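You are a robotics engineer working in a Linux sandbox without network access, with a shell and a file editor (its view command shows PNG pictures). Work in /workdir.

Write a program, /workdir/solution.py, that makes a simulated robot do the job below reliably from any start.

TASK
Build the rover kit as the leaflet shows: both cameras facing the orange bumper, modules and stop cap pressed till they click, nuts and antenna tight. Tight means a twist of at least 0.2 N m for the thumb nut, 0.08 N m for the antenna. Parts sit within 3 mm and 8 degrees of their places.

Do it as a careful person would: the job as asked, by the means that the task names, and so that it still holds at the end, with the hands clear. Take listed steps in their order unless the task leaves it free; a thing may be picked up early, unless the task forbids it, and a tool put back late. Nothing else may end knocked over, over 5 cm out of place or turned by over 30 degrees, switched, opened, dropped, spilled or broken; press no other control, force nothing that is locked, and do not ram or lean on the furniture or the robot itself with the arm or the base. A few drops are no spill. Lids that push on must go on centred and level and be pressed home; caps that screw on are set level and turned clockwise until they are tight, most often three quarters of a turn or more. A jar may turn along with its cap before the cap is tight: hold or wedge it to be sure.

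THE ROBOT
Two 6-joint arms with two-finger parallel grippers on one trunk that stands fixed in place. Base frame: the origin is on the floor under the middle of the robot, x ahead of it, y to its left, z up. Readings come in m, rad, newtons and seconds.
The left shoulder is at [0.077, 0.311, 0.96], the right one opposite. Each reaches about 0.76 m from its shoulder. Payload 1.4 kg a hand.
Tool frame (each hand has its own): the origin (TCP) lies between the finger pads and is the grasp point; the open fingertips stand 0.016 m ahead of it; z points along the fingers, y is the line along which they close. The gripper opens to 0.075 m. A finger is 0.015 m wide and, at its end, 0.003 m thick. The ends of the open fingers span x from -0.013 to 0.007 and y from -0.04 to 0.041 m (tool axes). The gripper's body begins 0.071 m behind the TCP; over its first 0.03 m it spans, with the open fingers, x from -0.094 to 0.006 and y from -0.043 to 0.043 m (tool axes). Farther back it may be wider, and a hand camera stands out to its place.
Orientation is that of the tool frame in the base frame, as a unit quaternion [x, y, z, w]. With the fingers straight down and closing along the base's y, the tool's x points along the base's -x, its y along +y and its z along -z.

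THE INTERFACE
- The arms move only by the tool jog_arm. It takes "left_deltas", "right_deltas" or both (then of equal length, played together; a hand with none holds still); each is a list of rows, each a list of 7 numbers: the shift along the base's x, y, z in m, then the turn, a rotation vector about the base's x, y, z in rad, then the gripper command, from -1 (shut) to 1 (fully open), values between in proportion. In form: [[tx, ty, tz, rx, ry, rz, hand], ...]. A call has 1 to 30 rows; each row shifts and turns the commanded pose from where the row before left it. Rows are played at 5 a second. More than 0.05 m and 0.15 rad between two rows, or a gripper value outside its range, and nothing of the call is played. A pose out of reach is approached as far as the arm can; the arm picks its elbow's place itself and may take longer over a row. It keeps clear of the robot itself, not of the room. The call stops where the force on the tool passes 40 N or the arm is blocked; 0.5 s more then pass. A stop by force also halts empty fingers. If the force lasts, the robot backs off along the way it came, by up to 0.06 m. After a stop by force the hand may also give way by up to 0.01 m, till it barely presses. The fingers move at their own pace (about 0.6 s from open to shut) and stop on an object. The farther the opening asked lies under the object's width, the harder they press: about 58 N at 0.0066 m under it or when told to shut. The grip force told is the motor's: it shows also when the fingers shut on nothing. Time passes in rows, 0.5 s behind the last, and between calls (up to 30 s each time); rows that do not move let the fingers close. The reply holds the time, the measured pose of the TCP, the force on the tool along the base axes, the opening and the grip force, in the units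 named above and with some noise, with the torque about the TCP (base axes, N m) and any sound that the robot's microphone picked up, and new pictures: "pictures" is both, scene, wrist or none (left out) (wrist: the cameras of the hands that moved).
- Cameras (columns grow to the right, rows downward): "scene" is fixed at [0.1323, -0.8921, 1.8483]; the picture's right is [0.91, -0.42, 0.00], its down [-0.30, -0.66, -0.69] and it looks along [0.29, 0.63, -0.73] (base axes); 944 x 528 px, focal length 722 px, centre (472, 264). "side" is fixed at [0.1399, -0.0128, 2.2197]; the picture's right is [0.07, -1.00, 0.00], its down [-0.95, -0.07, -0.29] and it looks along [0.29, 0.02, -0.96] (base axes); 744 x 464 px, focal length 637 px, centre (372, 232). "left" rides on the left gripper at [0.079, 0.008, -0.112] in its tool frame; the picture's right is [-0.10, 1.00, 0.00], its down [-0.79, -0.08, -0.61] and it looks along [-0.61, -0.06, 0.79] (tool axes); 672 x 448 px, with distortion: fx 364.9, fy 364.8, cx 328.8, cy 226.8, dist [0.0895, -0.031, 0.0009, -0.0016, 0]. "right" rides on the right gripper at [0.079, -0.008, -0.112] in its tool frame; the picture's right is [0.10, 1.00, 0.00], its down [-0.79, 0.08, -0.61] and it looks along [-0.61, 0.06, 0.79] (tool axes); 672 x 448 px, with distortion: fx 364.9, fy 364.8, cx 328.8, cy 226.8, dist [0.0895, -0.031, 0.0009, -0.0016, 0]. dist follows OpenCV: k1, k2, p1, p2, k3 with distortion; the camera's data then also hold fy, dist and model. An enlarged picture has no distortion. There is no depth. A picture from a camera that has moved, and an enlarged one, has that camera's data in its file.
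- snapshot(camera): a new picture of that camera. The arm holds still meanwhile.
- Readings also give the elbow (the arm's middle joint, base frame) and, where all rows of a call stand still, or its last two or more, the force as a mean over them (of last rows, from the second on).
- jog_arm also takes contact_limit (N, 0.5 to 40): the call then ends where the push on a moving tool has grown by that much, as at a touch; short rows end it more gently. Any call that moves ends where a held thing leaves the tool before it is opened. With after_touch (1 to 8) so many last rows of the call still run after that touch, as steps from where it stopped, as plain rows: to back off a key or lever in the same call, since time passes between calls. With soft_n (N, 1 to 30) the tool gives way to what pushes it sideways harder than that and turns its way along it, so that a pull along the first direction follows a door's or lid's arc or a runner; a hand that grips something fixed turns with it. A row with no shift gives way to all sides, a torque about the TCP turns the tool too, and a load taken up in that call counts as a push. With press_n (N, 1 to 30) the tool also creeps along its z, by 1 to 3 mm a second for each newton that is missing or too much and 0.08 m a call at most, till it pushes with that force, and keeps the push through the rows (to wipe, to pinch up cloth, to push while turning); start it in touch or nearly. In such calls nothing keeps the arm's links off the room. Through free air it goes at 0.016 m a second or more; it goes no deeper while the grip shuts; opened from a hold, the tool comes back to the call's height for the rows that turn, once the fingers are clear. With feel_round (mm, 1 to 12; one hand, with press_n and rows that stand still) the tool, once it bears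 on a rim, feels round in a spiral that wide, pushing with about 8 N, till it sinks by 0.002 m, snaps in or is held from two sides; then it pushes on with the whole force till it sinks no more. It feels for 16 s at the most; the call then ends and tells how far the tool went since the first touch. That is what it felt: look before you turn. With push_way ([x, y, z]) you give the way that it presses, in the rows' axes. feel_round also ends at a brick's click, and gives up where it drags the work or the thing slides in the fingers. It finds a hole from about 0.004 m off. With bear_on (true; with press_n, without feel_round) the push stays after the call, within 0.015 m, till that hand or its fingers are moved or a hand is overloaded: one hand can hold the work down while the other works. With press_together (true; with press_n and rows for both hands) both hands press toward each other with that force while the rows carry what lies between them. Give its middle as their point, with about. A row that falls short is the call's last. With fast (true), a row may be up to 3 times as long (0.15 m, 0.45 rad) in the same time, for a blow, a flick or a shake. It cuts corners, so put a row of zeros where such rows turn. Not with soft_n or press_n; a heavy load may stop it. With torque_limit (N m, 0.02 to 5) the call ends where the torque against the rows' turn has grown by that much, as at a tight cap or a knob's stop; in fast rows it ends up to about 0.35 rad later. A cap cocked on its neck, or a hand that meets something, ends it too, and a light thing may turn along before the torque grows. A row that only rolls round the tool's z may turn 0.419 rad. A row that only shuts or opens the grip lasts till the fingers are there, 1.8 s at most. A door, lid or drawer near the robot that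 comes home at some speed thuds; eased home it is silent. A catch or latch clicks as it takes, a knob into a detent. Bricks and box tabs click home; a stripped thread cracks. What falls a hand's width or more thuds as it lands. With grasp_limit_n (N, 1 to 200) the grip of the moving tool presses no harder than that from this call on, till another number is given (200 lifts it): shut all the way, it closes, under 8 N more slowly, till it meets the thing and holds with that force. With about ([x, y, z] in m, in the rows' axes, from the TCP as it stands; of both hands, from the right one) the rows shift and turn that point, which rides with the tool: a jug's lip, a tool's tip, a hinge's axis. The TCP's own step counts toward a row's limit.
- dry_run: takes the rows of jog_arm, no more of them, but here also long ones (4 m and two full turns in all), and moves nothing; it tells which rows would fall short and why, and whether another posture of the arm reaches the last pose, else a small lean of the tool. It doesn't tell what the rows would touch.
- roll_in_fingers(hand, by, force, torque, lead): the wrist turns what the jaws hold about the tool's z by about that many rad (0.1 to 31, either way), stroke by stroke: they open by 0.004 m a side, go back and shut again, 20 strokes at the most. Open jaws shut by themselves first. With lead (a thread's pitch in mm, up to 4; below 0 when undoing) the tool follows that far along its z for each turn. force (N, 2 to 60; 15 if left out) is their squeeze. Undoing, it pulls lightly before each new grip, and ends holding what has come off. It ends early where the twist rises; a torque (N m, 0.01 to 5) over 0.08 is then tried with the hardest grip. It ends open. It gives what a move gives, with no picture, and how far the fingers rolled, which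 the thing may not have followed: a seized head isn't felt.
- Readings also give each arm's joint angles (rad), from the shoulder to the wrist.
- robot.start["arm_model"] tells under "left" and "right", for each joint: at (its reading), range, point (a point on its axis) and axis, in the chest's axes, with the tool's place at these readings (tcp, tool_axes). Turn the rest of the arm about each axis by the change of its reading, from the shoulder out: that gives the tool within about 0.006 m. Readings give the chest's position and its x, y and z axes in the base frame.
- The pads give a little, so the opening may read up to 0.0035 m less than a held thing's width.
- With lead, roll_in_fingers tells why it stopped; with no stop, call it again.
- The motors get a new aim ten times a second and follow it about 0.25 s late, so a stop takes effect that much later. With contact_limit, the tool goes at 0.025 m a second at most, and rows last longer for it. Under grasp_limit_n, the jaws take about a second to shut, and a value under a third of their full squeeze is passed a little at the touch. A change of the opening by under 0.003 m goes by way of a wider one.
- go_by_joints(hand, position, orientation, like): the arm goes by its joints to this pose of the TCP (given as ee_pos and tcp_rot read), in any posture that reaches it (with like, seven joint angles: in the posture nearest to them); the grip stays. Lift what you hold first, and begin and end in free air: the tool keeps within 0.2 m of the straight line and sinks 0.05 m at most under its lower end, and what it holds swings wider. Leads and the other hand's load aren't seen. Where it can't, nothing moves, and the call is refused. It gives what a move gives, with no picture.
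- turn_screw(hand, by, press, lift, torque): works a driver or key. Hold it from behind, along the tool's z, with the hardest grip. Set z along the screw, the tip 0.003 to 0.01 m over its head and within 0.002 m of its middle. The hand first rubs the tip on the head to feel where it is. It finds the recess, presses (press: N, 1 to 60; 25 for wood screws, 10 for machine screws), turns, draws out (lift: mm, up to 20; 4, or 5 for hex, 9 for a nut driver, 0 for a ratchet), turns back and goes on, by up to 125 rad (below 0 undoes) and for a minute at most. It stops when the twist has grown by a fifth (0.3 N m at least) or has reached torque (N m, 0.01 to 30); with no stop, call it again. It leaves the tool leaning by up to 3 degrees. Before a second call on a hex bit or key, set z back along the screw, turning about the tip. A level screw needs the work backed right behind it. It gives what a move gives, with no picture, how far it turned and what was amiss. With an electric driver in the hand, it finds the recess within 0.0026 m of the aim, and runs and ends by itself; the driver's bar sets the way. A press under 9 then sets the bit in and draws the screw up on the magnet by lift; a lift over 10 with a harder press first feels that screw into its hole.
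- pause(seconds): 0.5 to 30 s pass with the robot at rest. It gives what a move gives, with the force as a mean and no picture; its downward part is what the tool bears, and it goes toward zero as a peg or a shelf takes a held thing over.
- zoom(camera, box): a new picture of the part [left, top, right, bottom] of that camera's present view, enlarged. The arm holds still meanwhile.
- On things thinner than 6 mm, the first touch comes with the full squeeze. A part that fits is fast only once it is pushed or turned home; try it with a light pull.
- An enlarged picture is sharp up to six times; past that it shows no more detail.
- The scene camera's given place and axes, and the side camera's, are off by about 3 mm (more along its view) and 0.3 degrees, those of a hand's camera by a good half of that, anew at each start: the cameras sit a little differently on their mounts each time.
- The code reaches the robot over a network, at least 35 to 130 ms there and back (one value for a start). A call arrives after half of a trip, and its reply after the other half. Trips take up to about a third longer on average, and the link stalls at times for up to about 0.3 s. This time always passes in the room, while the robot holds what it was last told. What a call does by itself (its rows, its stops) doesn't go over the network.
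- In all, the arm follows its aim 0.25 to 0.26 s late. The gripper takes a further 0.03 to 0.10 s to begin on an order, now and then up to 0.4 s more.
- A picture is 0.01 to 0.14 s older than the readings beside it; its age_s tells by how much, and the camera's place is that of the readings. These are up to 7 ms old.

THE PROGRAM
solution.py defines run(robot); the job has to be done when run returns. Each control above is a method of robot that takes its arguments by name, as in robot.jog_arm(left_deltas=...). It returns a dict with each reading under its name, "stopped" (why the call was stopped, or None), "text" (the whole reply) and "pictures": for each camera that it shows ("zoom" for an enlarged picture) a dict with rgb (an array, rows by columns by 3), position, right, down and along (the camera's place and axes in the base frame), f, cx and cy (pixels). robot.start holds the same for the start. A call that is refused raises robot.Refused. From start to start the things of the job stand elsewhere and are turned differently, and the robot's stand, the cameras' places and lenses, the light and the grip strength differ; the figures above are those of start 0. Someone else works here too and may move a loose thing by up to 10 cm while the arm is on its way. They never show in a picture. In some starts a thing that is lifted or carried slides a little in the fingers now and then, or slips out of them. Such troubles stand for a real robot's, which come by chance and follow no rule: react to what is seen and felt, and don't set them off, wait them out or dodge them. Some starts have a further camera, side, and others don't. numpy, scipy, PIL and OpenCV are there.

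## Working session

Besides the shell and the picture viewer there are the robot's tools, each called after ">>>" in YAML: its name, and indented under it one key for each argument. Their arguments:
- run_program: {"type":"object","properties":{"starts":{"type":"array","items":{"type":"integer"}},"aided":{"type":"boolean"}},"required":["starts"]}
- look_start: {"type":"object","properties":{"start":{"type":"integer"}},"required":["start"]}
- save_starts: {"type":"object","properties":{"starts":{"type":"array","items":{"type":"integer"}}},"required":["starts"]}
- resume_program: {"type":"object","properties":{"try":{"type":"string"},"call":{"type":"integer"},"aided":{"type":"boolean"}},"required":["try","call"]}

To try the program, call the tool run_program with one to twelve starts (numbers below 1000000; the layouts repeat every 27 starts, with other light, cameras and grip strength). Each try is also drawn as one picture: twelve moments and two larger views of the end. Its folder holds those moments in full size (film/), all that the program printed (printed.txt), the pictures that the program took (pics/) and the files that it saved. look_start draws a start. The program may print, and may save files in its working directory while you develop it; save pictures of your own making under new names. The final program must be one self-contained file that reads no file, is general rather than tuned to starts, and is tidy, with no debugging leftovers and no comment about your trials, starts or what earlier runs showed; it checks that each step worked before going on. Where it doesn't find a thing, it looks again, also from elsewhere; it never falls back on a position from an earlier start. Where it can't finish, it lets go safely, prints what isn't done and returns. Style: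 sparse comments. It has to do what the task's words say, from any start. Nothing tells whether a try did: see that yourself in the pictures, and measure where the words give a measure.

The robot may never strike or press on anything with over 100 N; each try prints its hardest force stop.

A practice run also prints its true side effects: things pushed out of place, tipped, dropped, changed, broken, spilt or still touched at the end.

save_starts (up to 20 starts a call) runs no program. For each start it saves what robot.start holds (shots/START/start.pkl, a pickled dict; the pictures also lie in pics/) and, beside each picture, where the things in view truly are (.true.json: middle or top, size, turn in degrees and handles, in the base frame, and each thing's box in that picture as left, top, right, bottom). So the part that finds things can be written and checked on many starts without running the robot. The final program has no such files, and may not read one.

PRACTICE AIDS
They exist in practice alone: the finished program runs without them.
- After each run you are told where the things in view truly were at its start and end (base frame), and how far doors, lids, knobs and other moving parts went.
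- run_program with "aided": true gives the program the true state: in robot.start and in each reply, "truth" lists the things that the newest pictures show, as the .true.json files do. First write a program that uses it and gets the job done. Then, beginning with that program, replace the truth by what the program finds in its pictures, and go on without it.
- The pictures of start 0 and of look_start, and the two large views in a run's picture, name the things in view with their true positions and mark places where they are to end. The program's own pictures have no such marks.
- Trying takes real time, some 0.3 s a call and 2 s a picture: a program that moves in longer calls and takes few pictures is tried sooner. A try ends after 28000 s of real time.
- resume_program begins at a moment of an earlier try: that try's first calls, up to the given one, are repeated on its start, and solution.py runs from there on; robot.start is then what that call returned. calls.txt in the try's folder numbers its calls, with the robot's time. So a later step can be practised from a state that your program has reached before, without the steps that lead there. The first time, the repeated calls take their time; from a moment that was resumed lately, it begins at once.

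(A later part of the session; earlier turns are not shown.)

```bash
cd /workdir; cat src/g_find.py src/i_job.py
```

```text
# ---------------------------------------------------------------- finding and following the parts

RACK = (('short spacer', -160), ('short spacer', -115), ('short spacer', -70), ('long spacer', -25), ('long spacer', 20),
        ('long spacer', 65), ('antenna', 110), ('mast', 161.5))
LOOSE = ('base', 'plywood deck', 'top deck', 'rack', 'computer', 'battery', 'driver', 'stereo camera', 'lidar', 'stop cap',
         'nut', 'nut', 'nut')
TURNS = {'stereo camera': (180,), **dict.fromkeys(LOOSE[:3], (15, -15, 30, -30, 45, -45, 90, -90, 180))}
SEEN, GOOD = 0.58, 0.64
UNKNOWN = Body('unknown', Model().box(620, 0, 440, 1100, 740, 905, None, ''))


class Finder(Planner):
    def track(self, cameras, part, point, size, sigma, axes=None):
        """Looks at a part that may have shifted by sigma, or by more; gives the share of its outline found."""
        views = [self.picture(name, point, size) for name in cameras]
        start, best = self.belief.save(), (-1, None)
        for wider in (1, 3, 8):
            self.belief.restore(start)
            self.belief.loosen(part, wider * sigma, axes=axes)
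            share = support(fit(self.belief, views, self.parts, self.scene()), part)[0]
            if share > best[0] + 0.06:
                best = share, self.belief.save()
            if best[0] > 0.68:
                break
        self.belief.restore(best[1] if best[0] > 0.45 else start)
        return best[0]

    def size_of(self, part):
        return float(np.clip(2 * part.model.radius + 0.03, 0.09, 0.3))

    def sight(self, hands, part, side, up=0, lean=0):
        """Measures where a part lies."""
        sigma = spread(side, up, lean, 0 if part.name in ROUND else side)
        return self.track([h.side for h in hands], part, apply(part.T, part.model.middle), self.size_of(part), sigma)

    def watch(self, hands, part, slide=0.5):
        """Measures how a held part lies in the fingers."""
        sigma = slide * np.array([MM, 0.3 * MM, MM, 0.5 * DEG, 2 * DEG, 0.5 * DEG])
        point = apply(part.T, part.model.middle * (1, 1, 0.5))
        return self.track([h.side for h in hands], part, point, self.size_of(part), sigma, self.holder(part).T)

    def stand_aside(self, ignore=()):
        for hand in self.hands:
            T = pose(hand.origin[:3, 3] + (0.13, 0.2 * hand.sign, 0.02), aim(hand.sign, 5 * DEG))
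            if np.linalg.norm(gap(hand.T, T)[:3]) > 0.02:
                self.travel(hand, T)

    def overlook(self, hand, point, swing, distance=0.34):
        for elevation in np.radians([55, 45, 35]):
            for far in (distance, distance + 0.08):
                V = self.viewpoint(hand, point, far, self.bearing(hand, point) - hand.sign * swing * DEG, elevation)
                if hand.joints(V)[1] > 0.15 and self.room(hand, V) > 0.018:
                    self.approach(hand, V)
                    return True
        return False

    def approach(self, hand, goal, width=None, later=()):
        """Travels to a pose; the other arm gives way if it is near that pose, the later ones or the way there."""
        other = self.other(hand)
        if min(self.apart(hand, T) for T in (goal, *later)) > 0.04:
            with suppress(NoWay):
                return self.travel(hand, goal, width)
        try:
            self.travel(other, self.rest(other))
        except NoWay:
            self.travel(hand, self.rest(hand))
            self.travel(other, self.rest(other))
        self.travel(hand, goal, width)

    def confirm(self, part, camera, views, near, reach):
        """Tries the places in the views that look like the part; keeps the one where its outline fits best."""
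        group = [b for b in self.parts if part in b.chain()]
        others = [b for b in self.parts if b not in group and b.name not in ('bars', 'unknown')]
        start = self.belief.save()

        def trial(view, T, side, yaw):
            self.belief.restore(start)
            part.parent, part.local = None, T
            self.belief.loosen(part, spread(side, 0.1, 0.05, 0 if part.name in ROUND else yaw), keep=0)
            edges = fit(self.belief, [view], group, self.scene())
            share, count = support(edges)
            marks = np.concatenate([e.support() for e in edges]).mean() if count > 25 and clearance([part], others) > -0.002 else -1
            return min(share, marks + 0.1), part.T, self.belief.save()

        best = 0, None, None
        for T in candidates(views, part.name, [b for b in self.scene() if b not in group and b is not UNKNOWN]):
            self.belief.restore(start)
            point = apply(T, part.model.middle)
            if near is not None and np.linalg.norm((point - near)[:2]) > reach:
                continue
            if any(b.model.distance(apply(inv(b.T), point[None]), 0.01) < 0.003 for b in others):
                continue
            view = self.picture(camera, point, 2 * part.model.radius + 0.05)
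            found = trial(view, T, 6, 2 if part.name == 'rack' else 8)
            for a in TURNS.get(part.name, ()):
                if 0.2 < found[0] < GOOD or part.name == 'stereo camera':
                    found = max(found, trial(view, T @ flat(0, 0, 0, a * DEG), 6, 8), key=lambda f: f[0] - 0.02 * (f is not found))
            for a in (6, -6) * (part.name == 'base'):
                found = max(found, trial(view, found[1] @ flat(0, 0, 0, a * DEG), 2, 1.5), key=lambda f: f[0] - 0.02 * (f is not found))
            best = max(best, found, key=lambda f: f[0])
            if best[0] > GOOD:
                break
        self.belief.restore(best[2] if best[0] > SEEN else start)
        return best[0] > SEEN

    def tiles(self):
        return [self.picture('scene', np.array([0.6, y, BENCH]), 0.6) for y in (-0.33, 0.36, 0.02)]

    def find(self, part, near=None, reach=0.16):
        """Looks for a part, first with the scene camera, then from the hands."""
        if near is not None and self.confirm(part, 'scene', [self.picture('scene', near, 0.45)], near, reach):
            return
        spots = [near] * 3 if near is not None else []
        spots += [np.array([0.58, y, BENCH]) for y in (-0.3, 0.35, -0.1, 0.15)]
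        for i, spot in enumerate(spots):
            hand = self.left if spot[1] > 0 else self.right
            if self.overlook(hand, spot, (0, 35, -25)[i % 3]):
                views = [self.picture(hand.side, spot, 1.0)]
                if self.confirm(part, hand.side, views, near if spot is near else None, reach):
                    return
        self.stand_aside()
        if not self.confirm(part, 'scene', self.tiles(), None, 0):
            raise Failed(f'the {part.name} is not to be seen')

    def add(self, name, local=None, parent=None):
        part = Body(name, self.models[name], local, parent)
        self.parts.append(part)
        self.belief.loosen(part, spread(0.7, 0.1, 0.1, 0 if name in ROUND else 1))
        return part

    def recognize(self, hand, point):
        """Fits what the hand's camera sees to the known parts, which tells how the arm's readings are off."""
        views, start = [self.picture(hand.side, point, 1.0)], self.belief.save()
        best = SEEN, start
        for scale in (0, 2, 3):
            self.belief.restore(start)
            if scale:
                hand.mistrust(scale)
            share = support(fit(self.belief, views, self.parts, self.scene(), 1500 + 2000 * scale))[0]
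            if share > best[0] + 0.02 * (best[1] is not start):
                best = share, self.belief.save()
            if best[0] > 0.7:
                break
        self.belief.restore(best[1])
        return best[1] is not start

    def calibrate(self, hand):
        point = np.array([0.56, 0.28 * hand.sign, BENCH])
        if not any(self.overlook(hand, point, swing) and self.recognize(hand, point) for swing in (0, 20, -15)):
            raise Failed('the parts are not to be made out from the hand')
        point = apply(self.named('base').T, 0.05 * UP)
        any(self.overlook(hand, point, swing) and self.recognize(hand, point) for swing in (40, 10, 25))

    def survey(self):
        self.models, self.parts = kit_models(), [UNKNOWN]
        self.stand_aside()
        self.parts, views, missing = [], self.tiles(), []
        for name in LOOSE:
            part = self.add(name, flat(2, 0, 0))
            for small, x in RACK if name == 'rack' else []:
                self.add(small, flat(x * MM, 0, 8 * MM), part)
            if not self.confirm(part, 'scene', views, None, 0):
                missing.append(part)
        self.parts += [UNKNOWN] * any(b.name in ('base', 'rack') for b in missing)
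        for hand in self.hands:
            self.calibrate(hand)
        for part in missing:
            self.find(part)
        self.parts = [b for b in self.parts if b is not UNKNOWN]
        for name in ('plywood deck', 'top deck'):
            self.add('bars', shifted(self.named(name).T, -0.016 * UP))


# ---------------------------------------------------------------- the job

class Builder(Worker):
    def post_grips(self, hand, base, post, poses, low):
        """Ways to hold a post while the base goes through these poses: (ease, tool poses), best first."""
        found, home = [], base.local
        for z in (low, low + 15, low + 30):
            points = [apply(T, np.array([*post, z]) * MM) for T in poses]
            for tilt in np.radians([52, 58, 64]):
                for swing in np.radians([-10, 5, 20, 35]) * -hand.sign:
                    path = [pose(p, aim(self.bearing(hand, p) + swing, tilt)) for p in points]
                    ease = 1.0
                    for k in (0, -1, len(poses) // 2):
                        base.local = poses[k]
                        ease = min(ease, self.ease(hand, path[k], 0.024, None, 0.2)) if ease > 0.2 else ease
                    found.append((ease - (z - low) / 300, path))
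        base.local = home
        return sorted(found, key=lambda f: -f[0])[:8]

    def shift_base(self, goal, low):
        """Slides and turns the base on the bench, with a hand on each side post."""
        base = self.named('base')
        poses = [base.T] + steps(base.T, goal, 0.005, 0.05)
        pairs = [(min(a, b, min(clearance(self.left.shape(A[k], 0.024), self.right.shape(B[k], 0.024), 0.03) for k in (0, -1)) / 0.03), A, B)
                 for a, A in self.post_grips(self.left, base, POSTS[0], poses, low)[:4]
                 for b, B in self.post_grips(self.right, base, POSTS[1], poses, low)[:4]]
        ease, *paths = max(pairs, key=lambda p: p[0])
        if ease < 0.2:
            raise Failed('the base is out of reach')
        paths = dict(zip(self.hands, paths))
        holds = {hand: inv(base.T) @ path[0] for hand, path in paths.items()}

        def behind(T):
            return shifted(T, -0.03 * T[:3, 2])

        for hand in self.hands:
            go = self.approach if hand is self.left else self.travel
            go(hand, behind(base.T @ holds[hand]), 0.024)
            self.track([hand.side], base, apply(base.T, (0, 0, 0.08)), 0.3, spread(0.5, 0, 0, 0.3))
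            self.move(hand, base.T @ holds[hand], 0.008)
        for hand in self.hands:
            hand.grip = 0
        self.play({hand: [hand.order] for hand in self.hands}, grasp_limit_n=20)
        marks = [apply(inv(base.T), hand.T[:3, 3]) for hand in self.hands]
        pushes = {hand: np.array([np.r_[3 * unit(B[:3, 3] - A[:3, 3]), 0, 0, 0] for A, B in zip(path, path[1:])]) for hand, path in paths.items()}
        self.play({hand: hand.orders(path[1:], pushes[hand] * np.minimum(1, np.arange(1, len(path))[:, None] / 3)) for hand, path in paths.items()})
        for _ in range(4):
            if max(np.linalg.norm(gap(hand.T, path[-1])[:2]) for hand, path in paths.items()) < 0.004:
                break
            self.play({hand: [displaced(hand.order, s * gap(hand.T, path[-1])) for s in (0.45, 0.9)] for hand, path in paths.items()})
        self.play({hand: hand.orders([hand.T] * 3) for hand in self.hands})
        was, now = marks[1] - marks[0], self.right.T[:3, 3] - self.left.T[:3, 3]
        T = flat(0, 0, BENCH, np.arctan2(now[1], now[0]) - np.arctan2(was[1], was[0]))
        base.local = shifted(T, ((self.left.T[:3, 3] + self.right.T[:3, 3]) / 2 - apply(T, np.mean(marks, 0))) * (1, 1, 0))
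        for hand in self.hands:
            hand.grip = 0.024
        self.play({hand: [hand.order] for hand in self.hands}, grasp_limit_n=200)
        self.play({hand: hand.orders(steps(hand.T, behind(hand.T), 0.008)) for hand in self.hands})
        self.track(('left', 'right'), base, apply(base.T, (0, 0, 0.08)), 0.3, spread(2, 0, 0, 1.5))

    def place_base(self, yaw, low):
        """Brings the base as near to the robot as the rack allows, turned so that the next parts can be reached."""
        base = self.named('base')
        others = [b for b in self.parts if base not in b.chain()]
        for _ in range(3):
            goals = [flat(x, y, BENCH, yaw * DEG) for x in np.arange(0.56, 0.7, 0.003) for y in (0.04, 0.03, 0.05)]
            goal = next((T for T in goals if clearance([Body('', base.model, T)], others, 0.012) > 0.011), flat(*base.T[:3, 3], yaw * DEG))
            d = gap(base.T, goal)
            if np.linalg.norm(d[:2]) < 0.008 and abs(d[5]) < 5 * DEG:
                break
            self.shift_base(goal, low)

    def install(self, name, index=0):
        """Sets the next part of this kind on its seat and makes it fast."""
        seat, entry = self.seat(name, index)
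        base = self.named('base')
        part = next(b for b in self.parts if b.name == name and base not in b.chain())
        lost = False
        for attempt in range(5):
            try:
                if lost:
                    self.find(part, apply(part.T, part.model.middle) * (1, 1, 0) + BENCH * UP)
                    lost = False
                d = self.off(part, seat)
                if self.holder(part) or np.linalg.norm(d[:2]) > 0.003 or d[2] > entry - 0.002:
                    self.mount(part, seat, entry)
                self.fasten(part, seat)
                d = self.off(part, seat)
                if np.linalg.norm(d[:3]) < 0.003 and lean_of(part.T) < 5 * DEG and (self.clicked or name not in CLICKS):
                    return
            except Failed as trouble:
                print(trouble)
                lost = lost or isinstance(trouble, Lost)
        raise Failed(f'the {name} could not be fitted')

    def steps(self):
        def fit_on(name, index=0):
            return name, lambda: self.install(name, index)

        yield 'look round', self.survey
        yield 'base', lambda: self.place_base(-102, 75)
        yield from (fit_on('driver'), fit_on('battery'))
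        yield from (fit_on('short spacer', i) for i in (2, 1, 0))
        yield from (fit_on('plywood deck'), fit_on('stereo camera'))
        yield 'turn of the base', lambda: self.place_base(-52, 110)
        yield fit_on('computer')
        yield from (fit_on('long spacer', i) for i in (2, 1, 0))
        yield fit_on('top deck')
        yield from (fit_on('nut', i) for i in (2, 1, 0))
        yield from (fit_on(name) for name in ('stop cap', 'lidar', 'antenna', 'mast'))

    def finish(self):
        for hand in self.hands:
            self.travel(hand, self.rest(hand))
```

```bash
cd /workdir; cat src/h_work.py src/b_models.py
```

```text
# ---------------------------------------------------------------- picking up and setting on

SLIDERS = ('computer', 'lidar', 'battery', 'driver', 'stereo camera')


def down(force):
    return np.array([0, 0, -force, 0, 0, 0])


class Worker(Finder):
    def pick(self, hand, part, G, width):
        hold = inv(G) @ part.T

        def goal(z):
            return shifted(part.T @ inv(hold), z * UP)

        self.approach(hand, goal(0.03), opening(width), [goal(0)])
        if self.sight([hand], part, 2.0) < SEEN:
            raise Lost(f'the {part.name} is not where it was')
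        self.move(hand, goal(0.015), 0.008)
        self.settle(hand, goal(0.015), 1.5 * MM, 2)
        self.move(hand, goal(0), 0.006)
        self.settle(hand, goal(0), 1.5 * MM, 2)
        self.grip(hand, 0)
        if not max(-0.005, -0.7 * width) < hand.width - width < 0.003:
            self.grip(hand, opening(width))
            self.move(hand, goal(0.035), 0.01)
            raise Lost(f'the fingers missed the {part.name}')
        self.belief.attach(part, hand.tool)
        hand.held, hand.span = part, hand.width
        self.belief.loosen(part, np.array([0.7 * MM, MM, 0.7 * MM, DEG, DEG, DEG]), axes=hand.T)
        self.move(hand, shifted(hand.T, 0.028 * UP), 0.008)

    def relax(self, hand):
        self.follow(hand, [hand.T] * 2, down(0))

    def release(self, hand, host):
        part, hand.held = hand.held, None
        self.belief.attach(part, host)
        self.follow(hand, [hand.T] * 2, down(0.4))
        widths = [min(OPEN, hand.width + k * MM) for k in ((9, 13, 18, 25, 32) if hand.width > 0.005 else (5,))]
        self.grip(hand, max(widths, key=lambda w: min(self.room(hand, shifted(hand.T, z * UP), w, most=0.008) for z in (0, 0.015, 0.03))))

    def rise(self, hand, height=0.025):
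        """Lifts the hand, and tilts it up where the arm would not reach otherwise."""
        T = shifted(hand.T, height * UP)
        ways = [swung(T, apply(T, TIP), a * DEG * turn(heading_of(T) * UP)[:, 1]) for a in (0, -3, 3, -6, 6, -10)]
        self.move(hand, max(ways, key=lambda T: min(0.1, hand.joints(T)[1])), 0.008)

    def jostle(self):
        self.belief.loosen(self.named('base'), spread(0.4, 0, 0, 0.25))

    def off(self, part, seat):
        """How far a part's foot lies from a seat, in base axes."""
        return gap(seat.T, part.T)

    def over(self, part, seat, height):
        return shifted(seat.T, height * UP) @ inv(part.local)

    def astray(self, part, seat):
        d = self.off(part, seat)
        return np.linalg.norm(d[:2]) + abs(d[5]) * part.model.radius * 0.6 * (part.name not in ROUND) + 0.015 * np.linalg.norm(d[3:5])

    def carry(self, hand, part, seat, entry):
        """Takes the held part to just over its seat, with the other hand looking on."""
        G = self.stance(hand, part, part.local, seat.T, entry + 0.008, hand.width + 3 * MM, -9)[1]
        if part.name in ROUND:
            seat.put(pose(seat.T[:3, 3], turn(UP * wrap(yaw_of(G @ part.local) - yaw_of(seat.T))) @ seat.T[:3, :3]))
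        poses = [shifted(G, z * UP) for z in (0, entry / 2, entry + 0.02, entry)]
        other = self.other(hand)
        V = self.vantage(other, part, poses)

        def look_on():
            if np.abs(gap(other.T, V)).max() > 0.005 and self.apart(other, V) > 0.03:
                with suppress(NoWay):
                    self.travel(other, V)

        look_on()
        self.approach(hand, poses[2], later=poses)
        look_on()

    def align(self, hand, part, seat, height):
        """Brings the held part over its seat by sight, coming down to this height."""
        for look in range(4):
            before = self.off(part, seat)
            self.watch(self.hands, part, 0.2 if look else 1.0)
            if look and np.linalg.norm((self.off(part, seat) - before)[:2]) < 1.5 * MM:
                break
            self.move(hand, self.over(part, seat, height + 0.003), 0.005)
        for _ in range(2):
            if self.astray(part, seat) < MM:
                break
            self.move(hand, self.over(part, seat, height), 0.005)

    def wiggle(self, hand, goal, radius, force):
        """Comes down to a pose, pushes lightly and circles there."""
        way = steps(hand.T, goal, 0.002) + [goal]
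        circle = [s * np.array([np.cos(a), np.sin(a), 0]) for s, a in zip(np.linspace(0.5, 1.1, 10), np.arange(10))] + [np.zeros(3)]
        pushes = [down(0)] * len(way) + [np.r_[0.2 * radius * c, 0, 0, 0] + down(force * min(1, (i + 1) / 4)) for i, c in enumerate(circle)]
        self.follow(hand, way + [shifted(goal, radius * MM * c) for c in circle], np.array(pushes))
        self.jostle()

    def enter(self, hand, part, seat, entry):
        """Gets the held part started on its seat."""
        for attempt in range(3):
            self.align(hand, part, seat, entry + 0.003)
            for radius in (1.3, 2.0, 3.0):
                self.wiggle(hand, self.over(part, seat, entry - MM), radius, 1.0 + radius / 3)
                if radius > 1.5 or self.off(part, seat)[2] > entry - 0.0045:
                    self.watch(self.hands, part, 0.5)
                if self.off(part, seat)[2] < entry - 0.003:
                    return
            self.relax(hand)
            self.move(hand, self.over(part, seat, entry + 0.012), 0.005)
        raise Failed(f'the {part.name} does not go on')

    def press(self, hand, part, seat):
        """Pushes the held part home, harder if it should click and has not."""
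        goal = self.over(part, seat, 0)
        path = steps(hand.T, goal, 0.008)
        self.follow(hand, path + [goal] * 2, np.array([down(0)] * len(path) + [down(1), down(2)]))
        for force in (3.5, 6):
            if part.name in CLICKS and not self.clicked and (force < 4 or part.name != 'stereo camera'):
                self.follow(hand, [goal] * 3, down(force))
        self.jostle()

    def set_down(self, hand, part, spot):
        self.carry(hand, part, spot, 0.003)
        self.watch(self.hands, part, 1.0)
        self.move(hand, self.over(part, spot, 0.004), 0.006)
        self.follow(hand, [self.over(part, spot, 0)] * 3, np.array([down(0), down(0.5), down(1)]))
        self.release(hand, spot.parent)
        self.rise(hand)
        self.belief.loosen(part, spread(1, 2, 2, 0))
        self.belief.know(part, flat(*part.local[:2, 3], spot.local[2, 3], yaw_of(part.local)), spread(50, 0.1, 0.1, 50))

    def spots(self, part):
        """Free places where a part could be set down, the nearest first."""
        deck, spots = self.named('top deck'), []
        if deck.parent and part.model.radius < 0.025:
            spots += [Frame(flat(x * MM, y * MM, 5 * MM), deck) for x, y in ((-38, -12), (-42, -55), (36, -5), (0, -72))]
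        turns = [0] if part.name in ROUND else [0, 35, -35]
        bench = [flat(x, y, BENCH, yaw_of(part.T) + a * DEG) for x in np.arange(0.45, 0.63, 0.04) for y in np.arange(-0.4, 0.45, 0.05) for a in turns]
        spots += [Frame(T) for T in sorted(bench, key=lambda T: np.linalg.norm(gap(part.T, T) * (1, 1, 0, 0, 0, 0.08)))]
        others = [b for b in self.parts if b is not part]
        return [s for s in spots if clearance([Body('', part.model, shifted(s.T, 0.012 * UP))], others, 0.01) > 0.008]

    def relay(self, part, goal, rise):
        """Sets a part down where a hand can take it on to its goal."""
        if self.plan(part, part.T, 0.02)[0] < 0.25:
            return False
        for spot in self.spots(part)[:80]:
            if self.ease_from(part, spot.T, goal, rise) > 0.45:
                ease, hand, G, width = self.plan(part, spot.T, 0.02)
                if ease > 0.35:
                    self.pick(hand, part, G, width)
                    self.set_down(hand, part, spot)
                    return True
        return False

    def drag(self, part, goal, rise):
        """Slides a flat part over the bench under two fingertips, to where it can be picked up."""
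        hand = self.left if part.T[1, 3] > 0 else self.right
        top = part.model.corners[:, 2].max() * UP
        width = 1.2 * part.model.corners[:, 1].max() + 0.012
        others = [b for b in self.parts if b is not part]
        for spot in [s for s in self.spots(part) if s.parent is None][:80]:
            poses = [part.T] + steps(part.T, spot.T, 0.012, 0.08)
            if clearance([Body('', part.model, T) for T in poses[3:]], others, 0.01) > 0.006 and self.ease_from(part, spot.T, goal, rise) > 0.55:
                ease, path = self.touch(hand, [(apply(part.T, top), poses)], part, width)
                if ease > 0.3:
                    break
        else:
            return False
        hold = inv(part.T) @ path[0]
        self.approach(hand, shifted(path[0], 0.025 * UP), width, path[::4])
        if self.sight([hand], part, 2.0) < SEEN:
            raise Lost(f'the {part.name} is not where it was')
        path = [T @ hold for T in [part.T] + steps(part.T, spot.T, 0.012, 0.08)]
        self.move(hand, shifted(path[0], 0.003 * UP), 0.008)
        self.follow(hand, [path[0]] * 3, np.array([down(1), down(3), down(4)]))
        hold = inv(hand.T) @ part.T
        self.follow(hand, path, np.r_[2.5 * unit(path[-1][:3, 3] - path[0][:3, 3]), 0, 0, 0] + down(4))
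        self.relax(hand)
        T = hand.T @ hold
        part.local = flat(*T[:2, 3], BENCH, yaw_of(T))
        self.rise(hand, 0.04)
        self.sight([hand], part, 5.0)
        return True

    def fetch(self, part, goal, rise):
        """Picks a part up with the hand that can take it to its goal; gives that hand."""
        for _ in range(3):
            ease, hand, G, width = self.plan(part, goal, rise)
            if ease > 0.28 or not (part.name in SLIDERS and self.drag(part, goal, rise) or self.relay(part, goal, rise)):
                break
        if hand is None:
            raise Failed(f'the {part.name} is out of reach')
        self.pick(hand, part, G, width)
        return hand

    def lean_on(self, hand, G, force):
        self.move(hand, shifted(G, 0.003 * UP), 0.008)
        self.follow(hand, [G] * 4, np.outer((0, 0.3, 0.7, 1), down(force)))

    def tap(self, part):
        """Presses on a part with the fingertips till it clicks; the other hand keeps a loose deck from tipping."""
        top = apply(part.T, part.model.corners[:, 2].max() * UP)
        hand = max(self.hands, key=lambda h: self.touch(h, [(top, [part.T])], part, 0.008)[0] + 0.3 * (np.linalg.norm(h.T[:3, 3] - top) < 0.08))
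        path = self.touch(hand, [(top, [part.T])], part, 0.008)[1]
        if path is None:
            raise Failed(f'the top of the {part.name} is out of reach')
        G, other, deck, hold = path[0], self.other(hand), part.parent, None
        self.approach(hand, shifted(G, 0.022 * UP), 0.008, [G])
        if part.name == 'stereo camera':
            points = [(apply(deck.T, np.array(p) * MM), [deck.T]) for p in ((-40.5, 44, 16.7), (40.5, 44, 16.7), (-58, 45, 4.7), (58, 45, 4.7))]
            hold = self.touch(other, points, deck, 0.008, hand.shape() + hand.shape(G) + hand.shape(shifted(G, 0.03 * UP)))[1]
            if hold:
                self.travel(other, shifted(hold[0], 0.022 * UP), 0.008)
                self.lean_on(other, hold[0], 6)
        self.lean_on(hand, G, 2)
        for force in (4, 6, 8, 10, 13):
            if self.clicked or hold and force > 8 or not self.follow(hand, [G] * 3, down(force)):
                break
        for h in [hand, other] if hold else [hand]:
            self.relax(h)
            self.rise(h)
        self.jostle()
        self.sight([hand], part, 0.5, 1, 0.5)

    def screw(self, part, seat):
        """Runs a nut or the antenna down stroke by stroke, with a grip that slips, and then tightens it."""
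        squeeze, torque = THREADS[part.name]
        hand, arc = max(((h, self.arc(h, part, seat.T)) for h in self.hands), key=lambda a: len(a[1]) + 3 * (self.near(a[0], part)))
        if len(arc) < 4:
            raise Failed(f'there is no room to turn the {part.name}')
        arc = [inv(seat.T) @ G for G in arc]
        wide = opening(GRIPS[part.name][0][1] * MM)

        def stroke():
            return [shifted(seat.T @ G, max(0, self.off(part, seat)[2]) * UP) for G in arc]

        if not self.near(hand, part) or min(self.apart(hand, G) for G in stroke()) < 0.04:
            if self.near(hand, part):
                self.rise(hand)
            self.approach(hand, shifted(stroke()[len(arc) // 2], 0.025 * UP), wide, stroke())
            self.sight([hand], part, 0.5, 0.5)
            self.move(hand, stroke()[len(arc) // 2], 0.008)
        stalled = False
        for count in range(70):
            poses = stroke()
            at = int(np.argmin([np.linalg.norm(gap(hand.T, G)[3:]) for G in poses]))
            self.play({hand: [wide] + hand.orders(steps(hand.T, poses[at], 0.006)[:-1] + poses[at::-1])})
            hand.learn()
            if count % 2 == 0 or stalled:
                self.jostle()
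                self.sight([hand], part, 0.2, 0.6, 0.3)
            poses, height = stroke(), self.off(part, seat)[2]
            self.settle(hand, poses[0], 2 * MM, 3)
            if stalled or height < 0.2 * MM:
                self.grip(hand, 0, 2.5 * squeeze)
                slow = [G for A, B in zip(poses, poses[1:8]) for G in steps(A, B, 0.01, 0.036)]
                if not self.follow(hand, slow, down(0), torque_limit=torque) and 'torque' in self.reply['stopped'] and height < 1.2 * MM:
                    break
                stalled = False
            else:
                orders = hand.orders(poses[1:], down(0.6 * (height > 0.004)))
                stalled = not self.play({hand: [0.0] + orders}, grasp_limit_n=squeeze, torque_limit=0.5 * torque)
        else:
            raise Failed(f'the {part.name} does not get tight')
        self.grip(hand, wide)
        self.rise(hand)

    def near(self, hand, part):
        return np.linalg.norm(hand.T[:3, 3] - part.T[:3, 3]) < 0.04

    def seat(self, name, index):
        host, places, entry = SEATS[name]
        return Frame(pose(np.array(places[index]) * MM), self.named(host)), entry * MM

    def mount(self, part, seat, entry):
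        hand = self.holder(part) or self.fetch(part, seat.T, entry + 0.008)
        self.carry(hand, part, seat, entry)
        self.clicked = False
        self.enter(hand, part, seat, entry)
        if part.name not in THREADS:
            self.press(hand, part, seat)
        self.release(hand, seat.parent)
        if part.name not in THREADS:
            self.rise(hand)
        self.sight(self.hands, part, 1, 1.5, 1)

    def fasten(self, part, seat):
        if part.name in THREADS:
            self.screw(part, seat)
        elif part.name in CLICKS and not self.clicked:
            self.tap(part)
BLACK, SLATE, WOOD, GREEN = (44, 46, 42), (81, 86, 81), (166, 140, 87), (140, 155, 125)
BRASS, ORANGE, BLUE, RED = (135, 105, 28), (175, 95, 30), (38, 68, 125), (155, 47, 38)
YELLOW, LEAF, WHITE, FINGER = (185, 160, 33), (52, 110, 63), (185, 190, 172), (52, 53, 47)
SILVER = (150, 154, 139)

POSTS = ((-74, -22), (74, -22), (0, 78))
POST_TOP = 160
MASS = {'driver': 0.035, 'battery': 0.105, 'short spacer': 0.012, 'plywood deck': 0.135, 'stereo camera': 0.075, 'computer': 0.08,
        'long spacer': 0.02, 'top deck': 0.17, 'nut': 0.03, 'stop cap': 0.01, 'lidar': 0.08, 'antenna': 0.015, 'mast': 0.03}


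def base_model():
    m = Model().drum(0, 0, 97.5, 16.4, 48.3, BLACK).tray(0, -35, 77, 45.4, 2.9, 48.3, 58.5, BLACK)
    m.box(0, 30, 31.3, 7.4, 48.3, 56.2, BLACK)
    rim = [(100.5 * np.cos(a), 100.5 * np.sin(a)) for a in np.linspace(-152, -28, 13) * DEG]
    m.prism(rim, 20.1, 40.5, ORANGE, '')
    for z in (20.1, 40.5):
        m.arc(0, 0, z, 100.5, -152, -28)
    for x, y in rim[::12]:
        m.line((x, y, 20.1), (x, y, 40.5))
    for x, y in POSTS:
        m.drum(x, y, 3.93, 48.3, 144, None, 's').drum(x, y, 3.8, 144, 157.5, None, 's')
        m.drum(x, y, 3.8, 157.5, POST_TOP, None, 'h', 2.5)
    return m


def deck_model(colour):
    m = Model().prism([(99.9 * np.cos(a), 99.9 * np.sin(a)) for a in (np.arange(8) + 0.5) * np.pi / 4], 0.1, 4.7, colour, 'lh')
    for x, y in POSTS:
        m.arc(x, y, 4.7, 4.6)
    return m


def kit_models():
    ply = deck_model(WOOD).tray(0, 20, 84, 58, 2.9, 4.7, 16.7, BLACK).box(0, -63.8, 23.4, 7.6, 4.7, 11.6, BLACK)
    top = deck_model(SLATE).drum(0, -40, 13.8, 4.7, 15.7, BLACK).drum(0, 26, 6.9, 4.7, 12, BLACK)
    top.tray(-46, 40, 21.5, 21.5, 2.9, 4.7, 22.4, BLACK)
    top.drum(46, 40, 4.8, 4.7, 8.4, BRASS).drum(46, 40, 2.35, 8.4, 16, BRASS, 'hs')
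    short, long = Model().drum(0, 0, 8.85, 0, 36, BLUE), Model().drum(0, 0, 8.85, 0, 50, None)
    short.arc(0, 0, 36, 4.3)
    long.arc(0, 0, 50, 4.3)
    nut = Model().drum(0, 0, 7.75, 0, 5.6, BRASS, 'ls').drum(0, 0, 12.6, 5.6, 16, BRASS)
    nut.arc(0, 0, 16, 3.9)
    stereo = Model().box(0, 0, 87.4, 23.4, 0.3, 25.7, SILVER).box(0, -12, 82, 0.6, 3.8, 22.2, BLACK, '')
    stereo.loop([(x, -12.3, z) for x, z in oblong(0, 13, 82, 18.4)])
    for x, r in ((-29.2, 6), (0, 3.3), (29.2, 6)):
        stereo.lens(x, -12.7, 13, r)
    mast = Model().box(0, 0, 13.4, 13.4, 0, 83, None, 'ls').box(0, 0, 39.4, 21.5, 83, 100.5, WHITE)
    mast.lens(0, -11.5, 91.5, 6.5)
    antenna = Model().drum(0, 0, 8.2, 0, 10.6, BRASS).drum(0, 0, 8.2, 10.6, 34, BLACK, 's')
    antenna.drum(0, 0, 8.2, 34, 39.5, BLACK, 's', 4.9).drum(0, 0, 4.9, 39.5, 87.5, BLACK, 'hs', 3.7)
    lidar = Model().drum(0, 0, 26.7, 0, 20, BLACK).drum(0, 0, 23.8, 20, 29.7, BLACK, 's').drum(0, 0, 25.2, 29.7, 36.1, BLUE)
    return {
        'base': base_model(), 'plywood deck': ply, 'top deck': top, 'short spacer': short, 'long spacer': long,
        'nut': nut, 'stereo camera': stereo, 'mast': mast, 'antenna': antenna, 'lidar': lidar,
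        'battery': Model().box(0, 0, 68, 36, 1, 25, YELLOW),
        'computer': Model().box(0, 0, 74.2, 48.2, 0.9, 25.1, LEAF),
        'driver': Model().box(0, 0, 49.4, 33.4, 0.3, 15.5, RED).box(0, 0, 26, 22, 15.5, 25, None, ''),
        'stop cap': Model().drum(0, 0, 10.6, 0, 11.8, YELLOW, 'ls').drum(0, 0, 14.6, 11.8, 20.5, RED, 'ls')
        .drum(0, 0, 14.6, 20.5, 22, RED, '', 10).drum(0, 0, 10, 22, 23, RED, '', 2),
        'rack': Model().box(0, 0, 374.3, 51.6, 0, 8, WOOD).tray(161.5, 0, 20.5, 20.5, 3, 8, 22.5, WOOD),
        'bars': Model().box(-45, 0, 9, 118, 0, 16, None, '').box(45, 0, 9, 118, 0, 16, None, ''),
    }


@lru_cache(None)
def gripper_model(opening, tips=True):
    m = Model()
    for s in (-1, 1):
        def at(x, y, z):
            return x, s * (opening / MM / 2 + y), z
        waist = [at(x, y, -12) for x in (7, -31) for y in (1, 7)]
        root = [at(x, y, -42) for x in (7, -60) for y in (2.3, 19.5)]
        if tips:
            m.hull([at(x, y, 16.5) for x in (7, -6) for y in (0, 3)] + waist, FINGER)
        m.hull(waist + root, FINGER)
        m.hull(root + [at(x, y, z) for x in (7, -94) for y in (3, 27) for z in (-54, -72)], FINGER)
    m.box(-44, 0, 102, 87, -87, -64, FINGER, '').drum(-44, 0, 29, -215, -87, FINGER, '')
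    return m.box(30, 0, 100, 26, -130, -120, FINGER, '').box(91, 0, 22, 40, -139, -114, FINGER, '')
```

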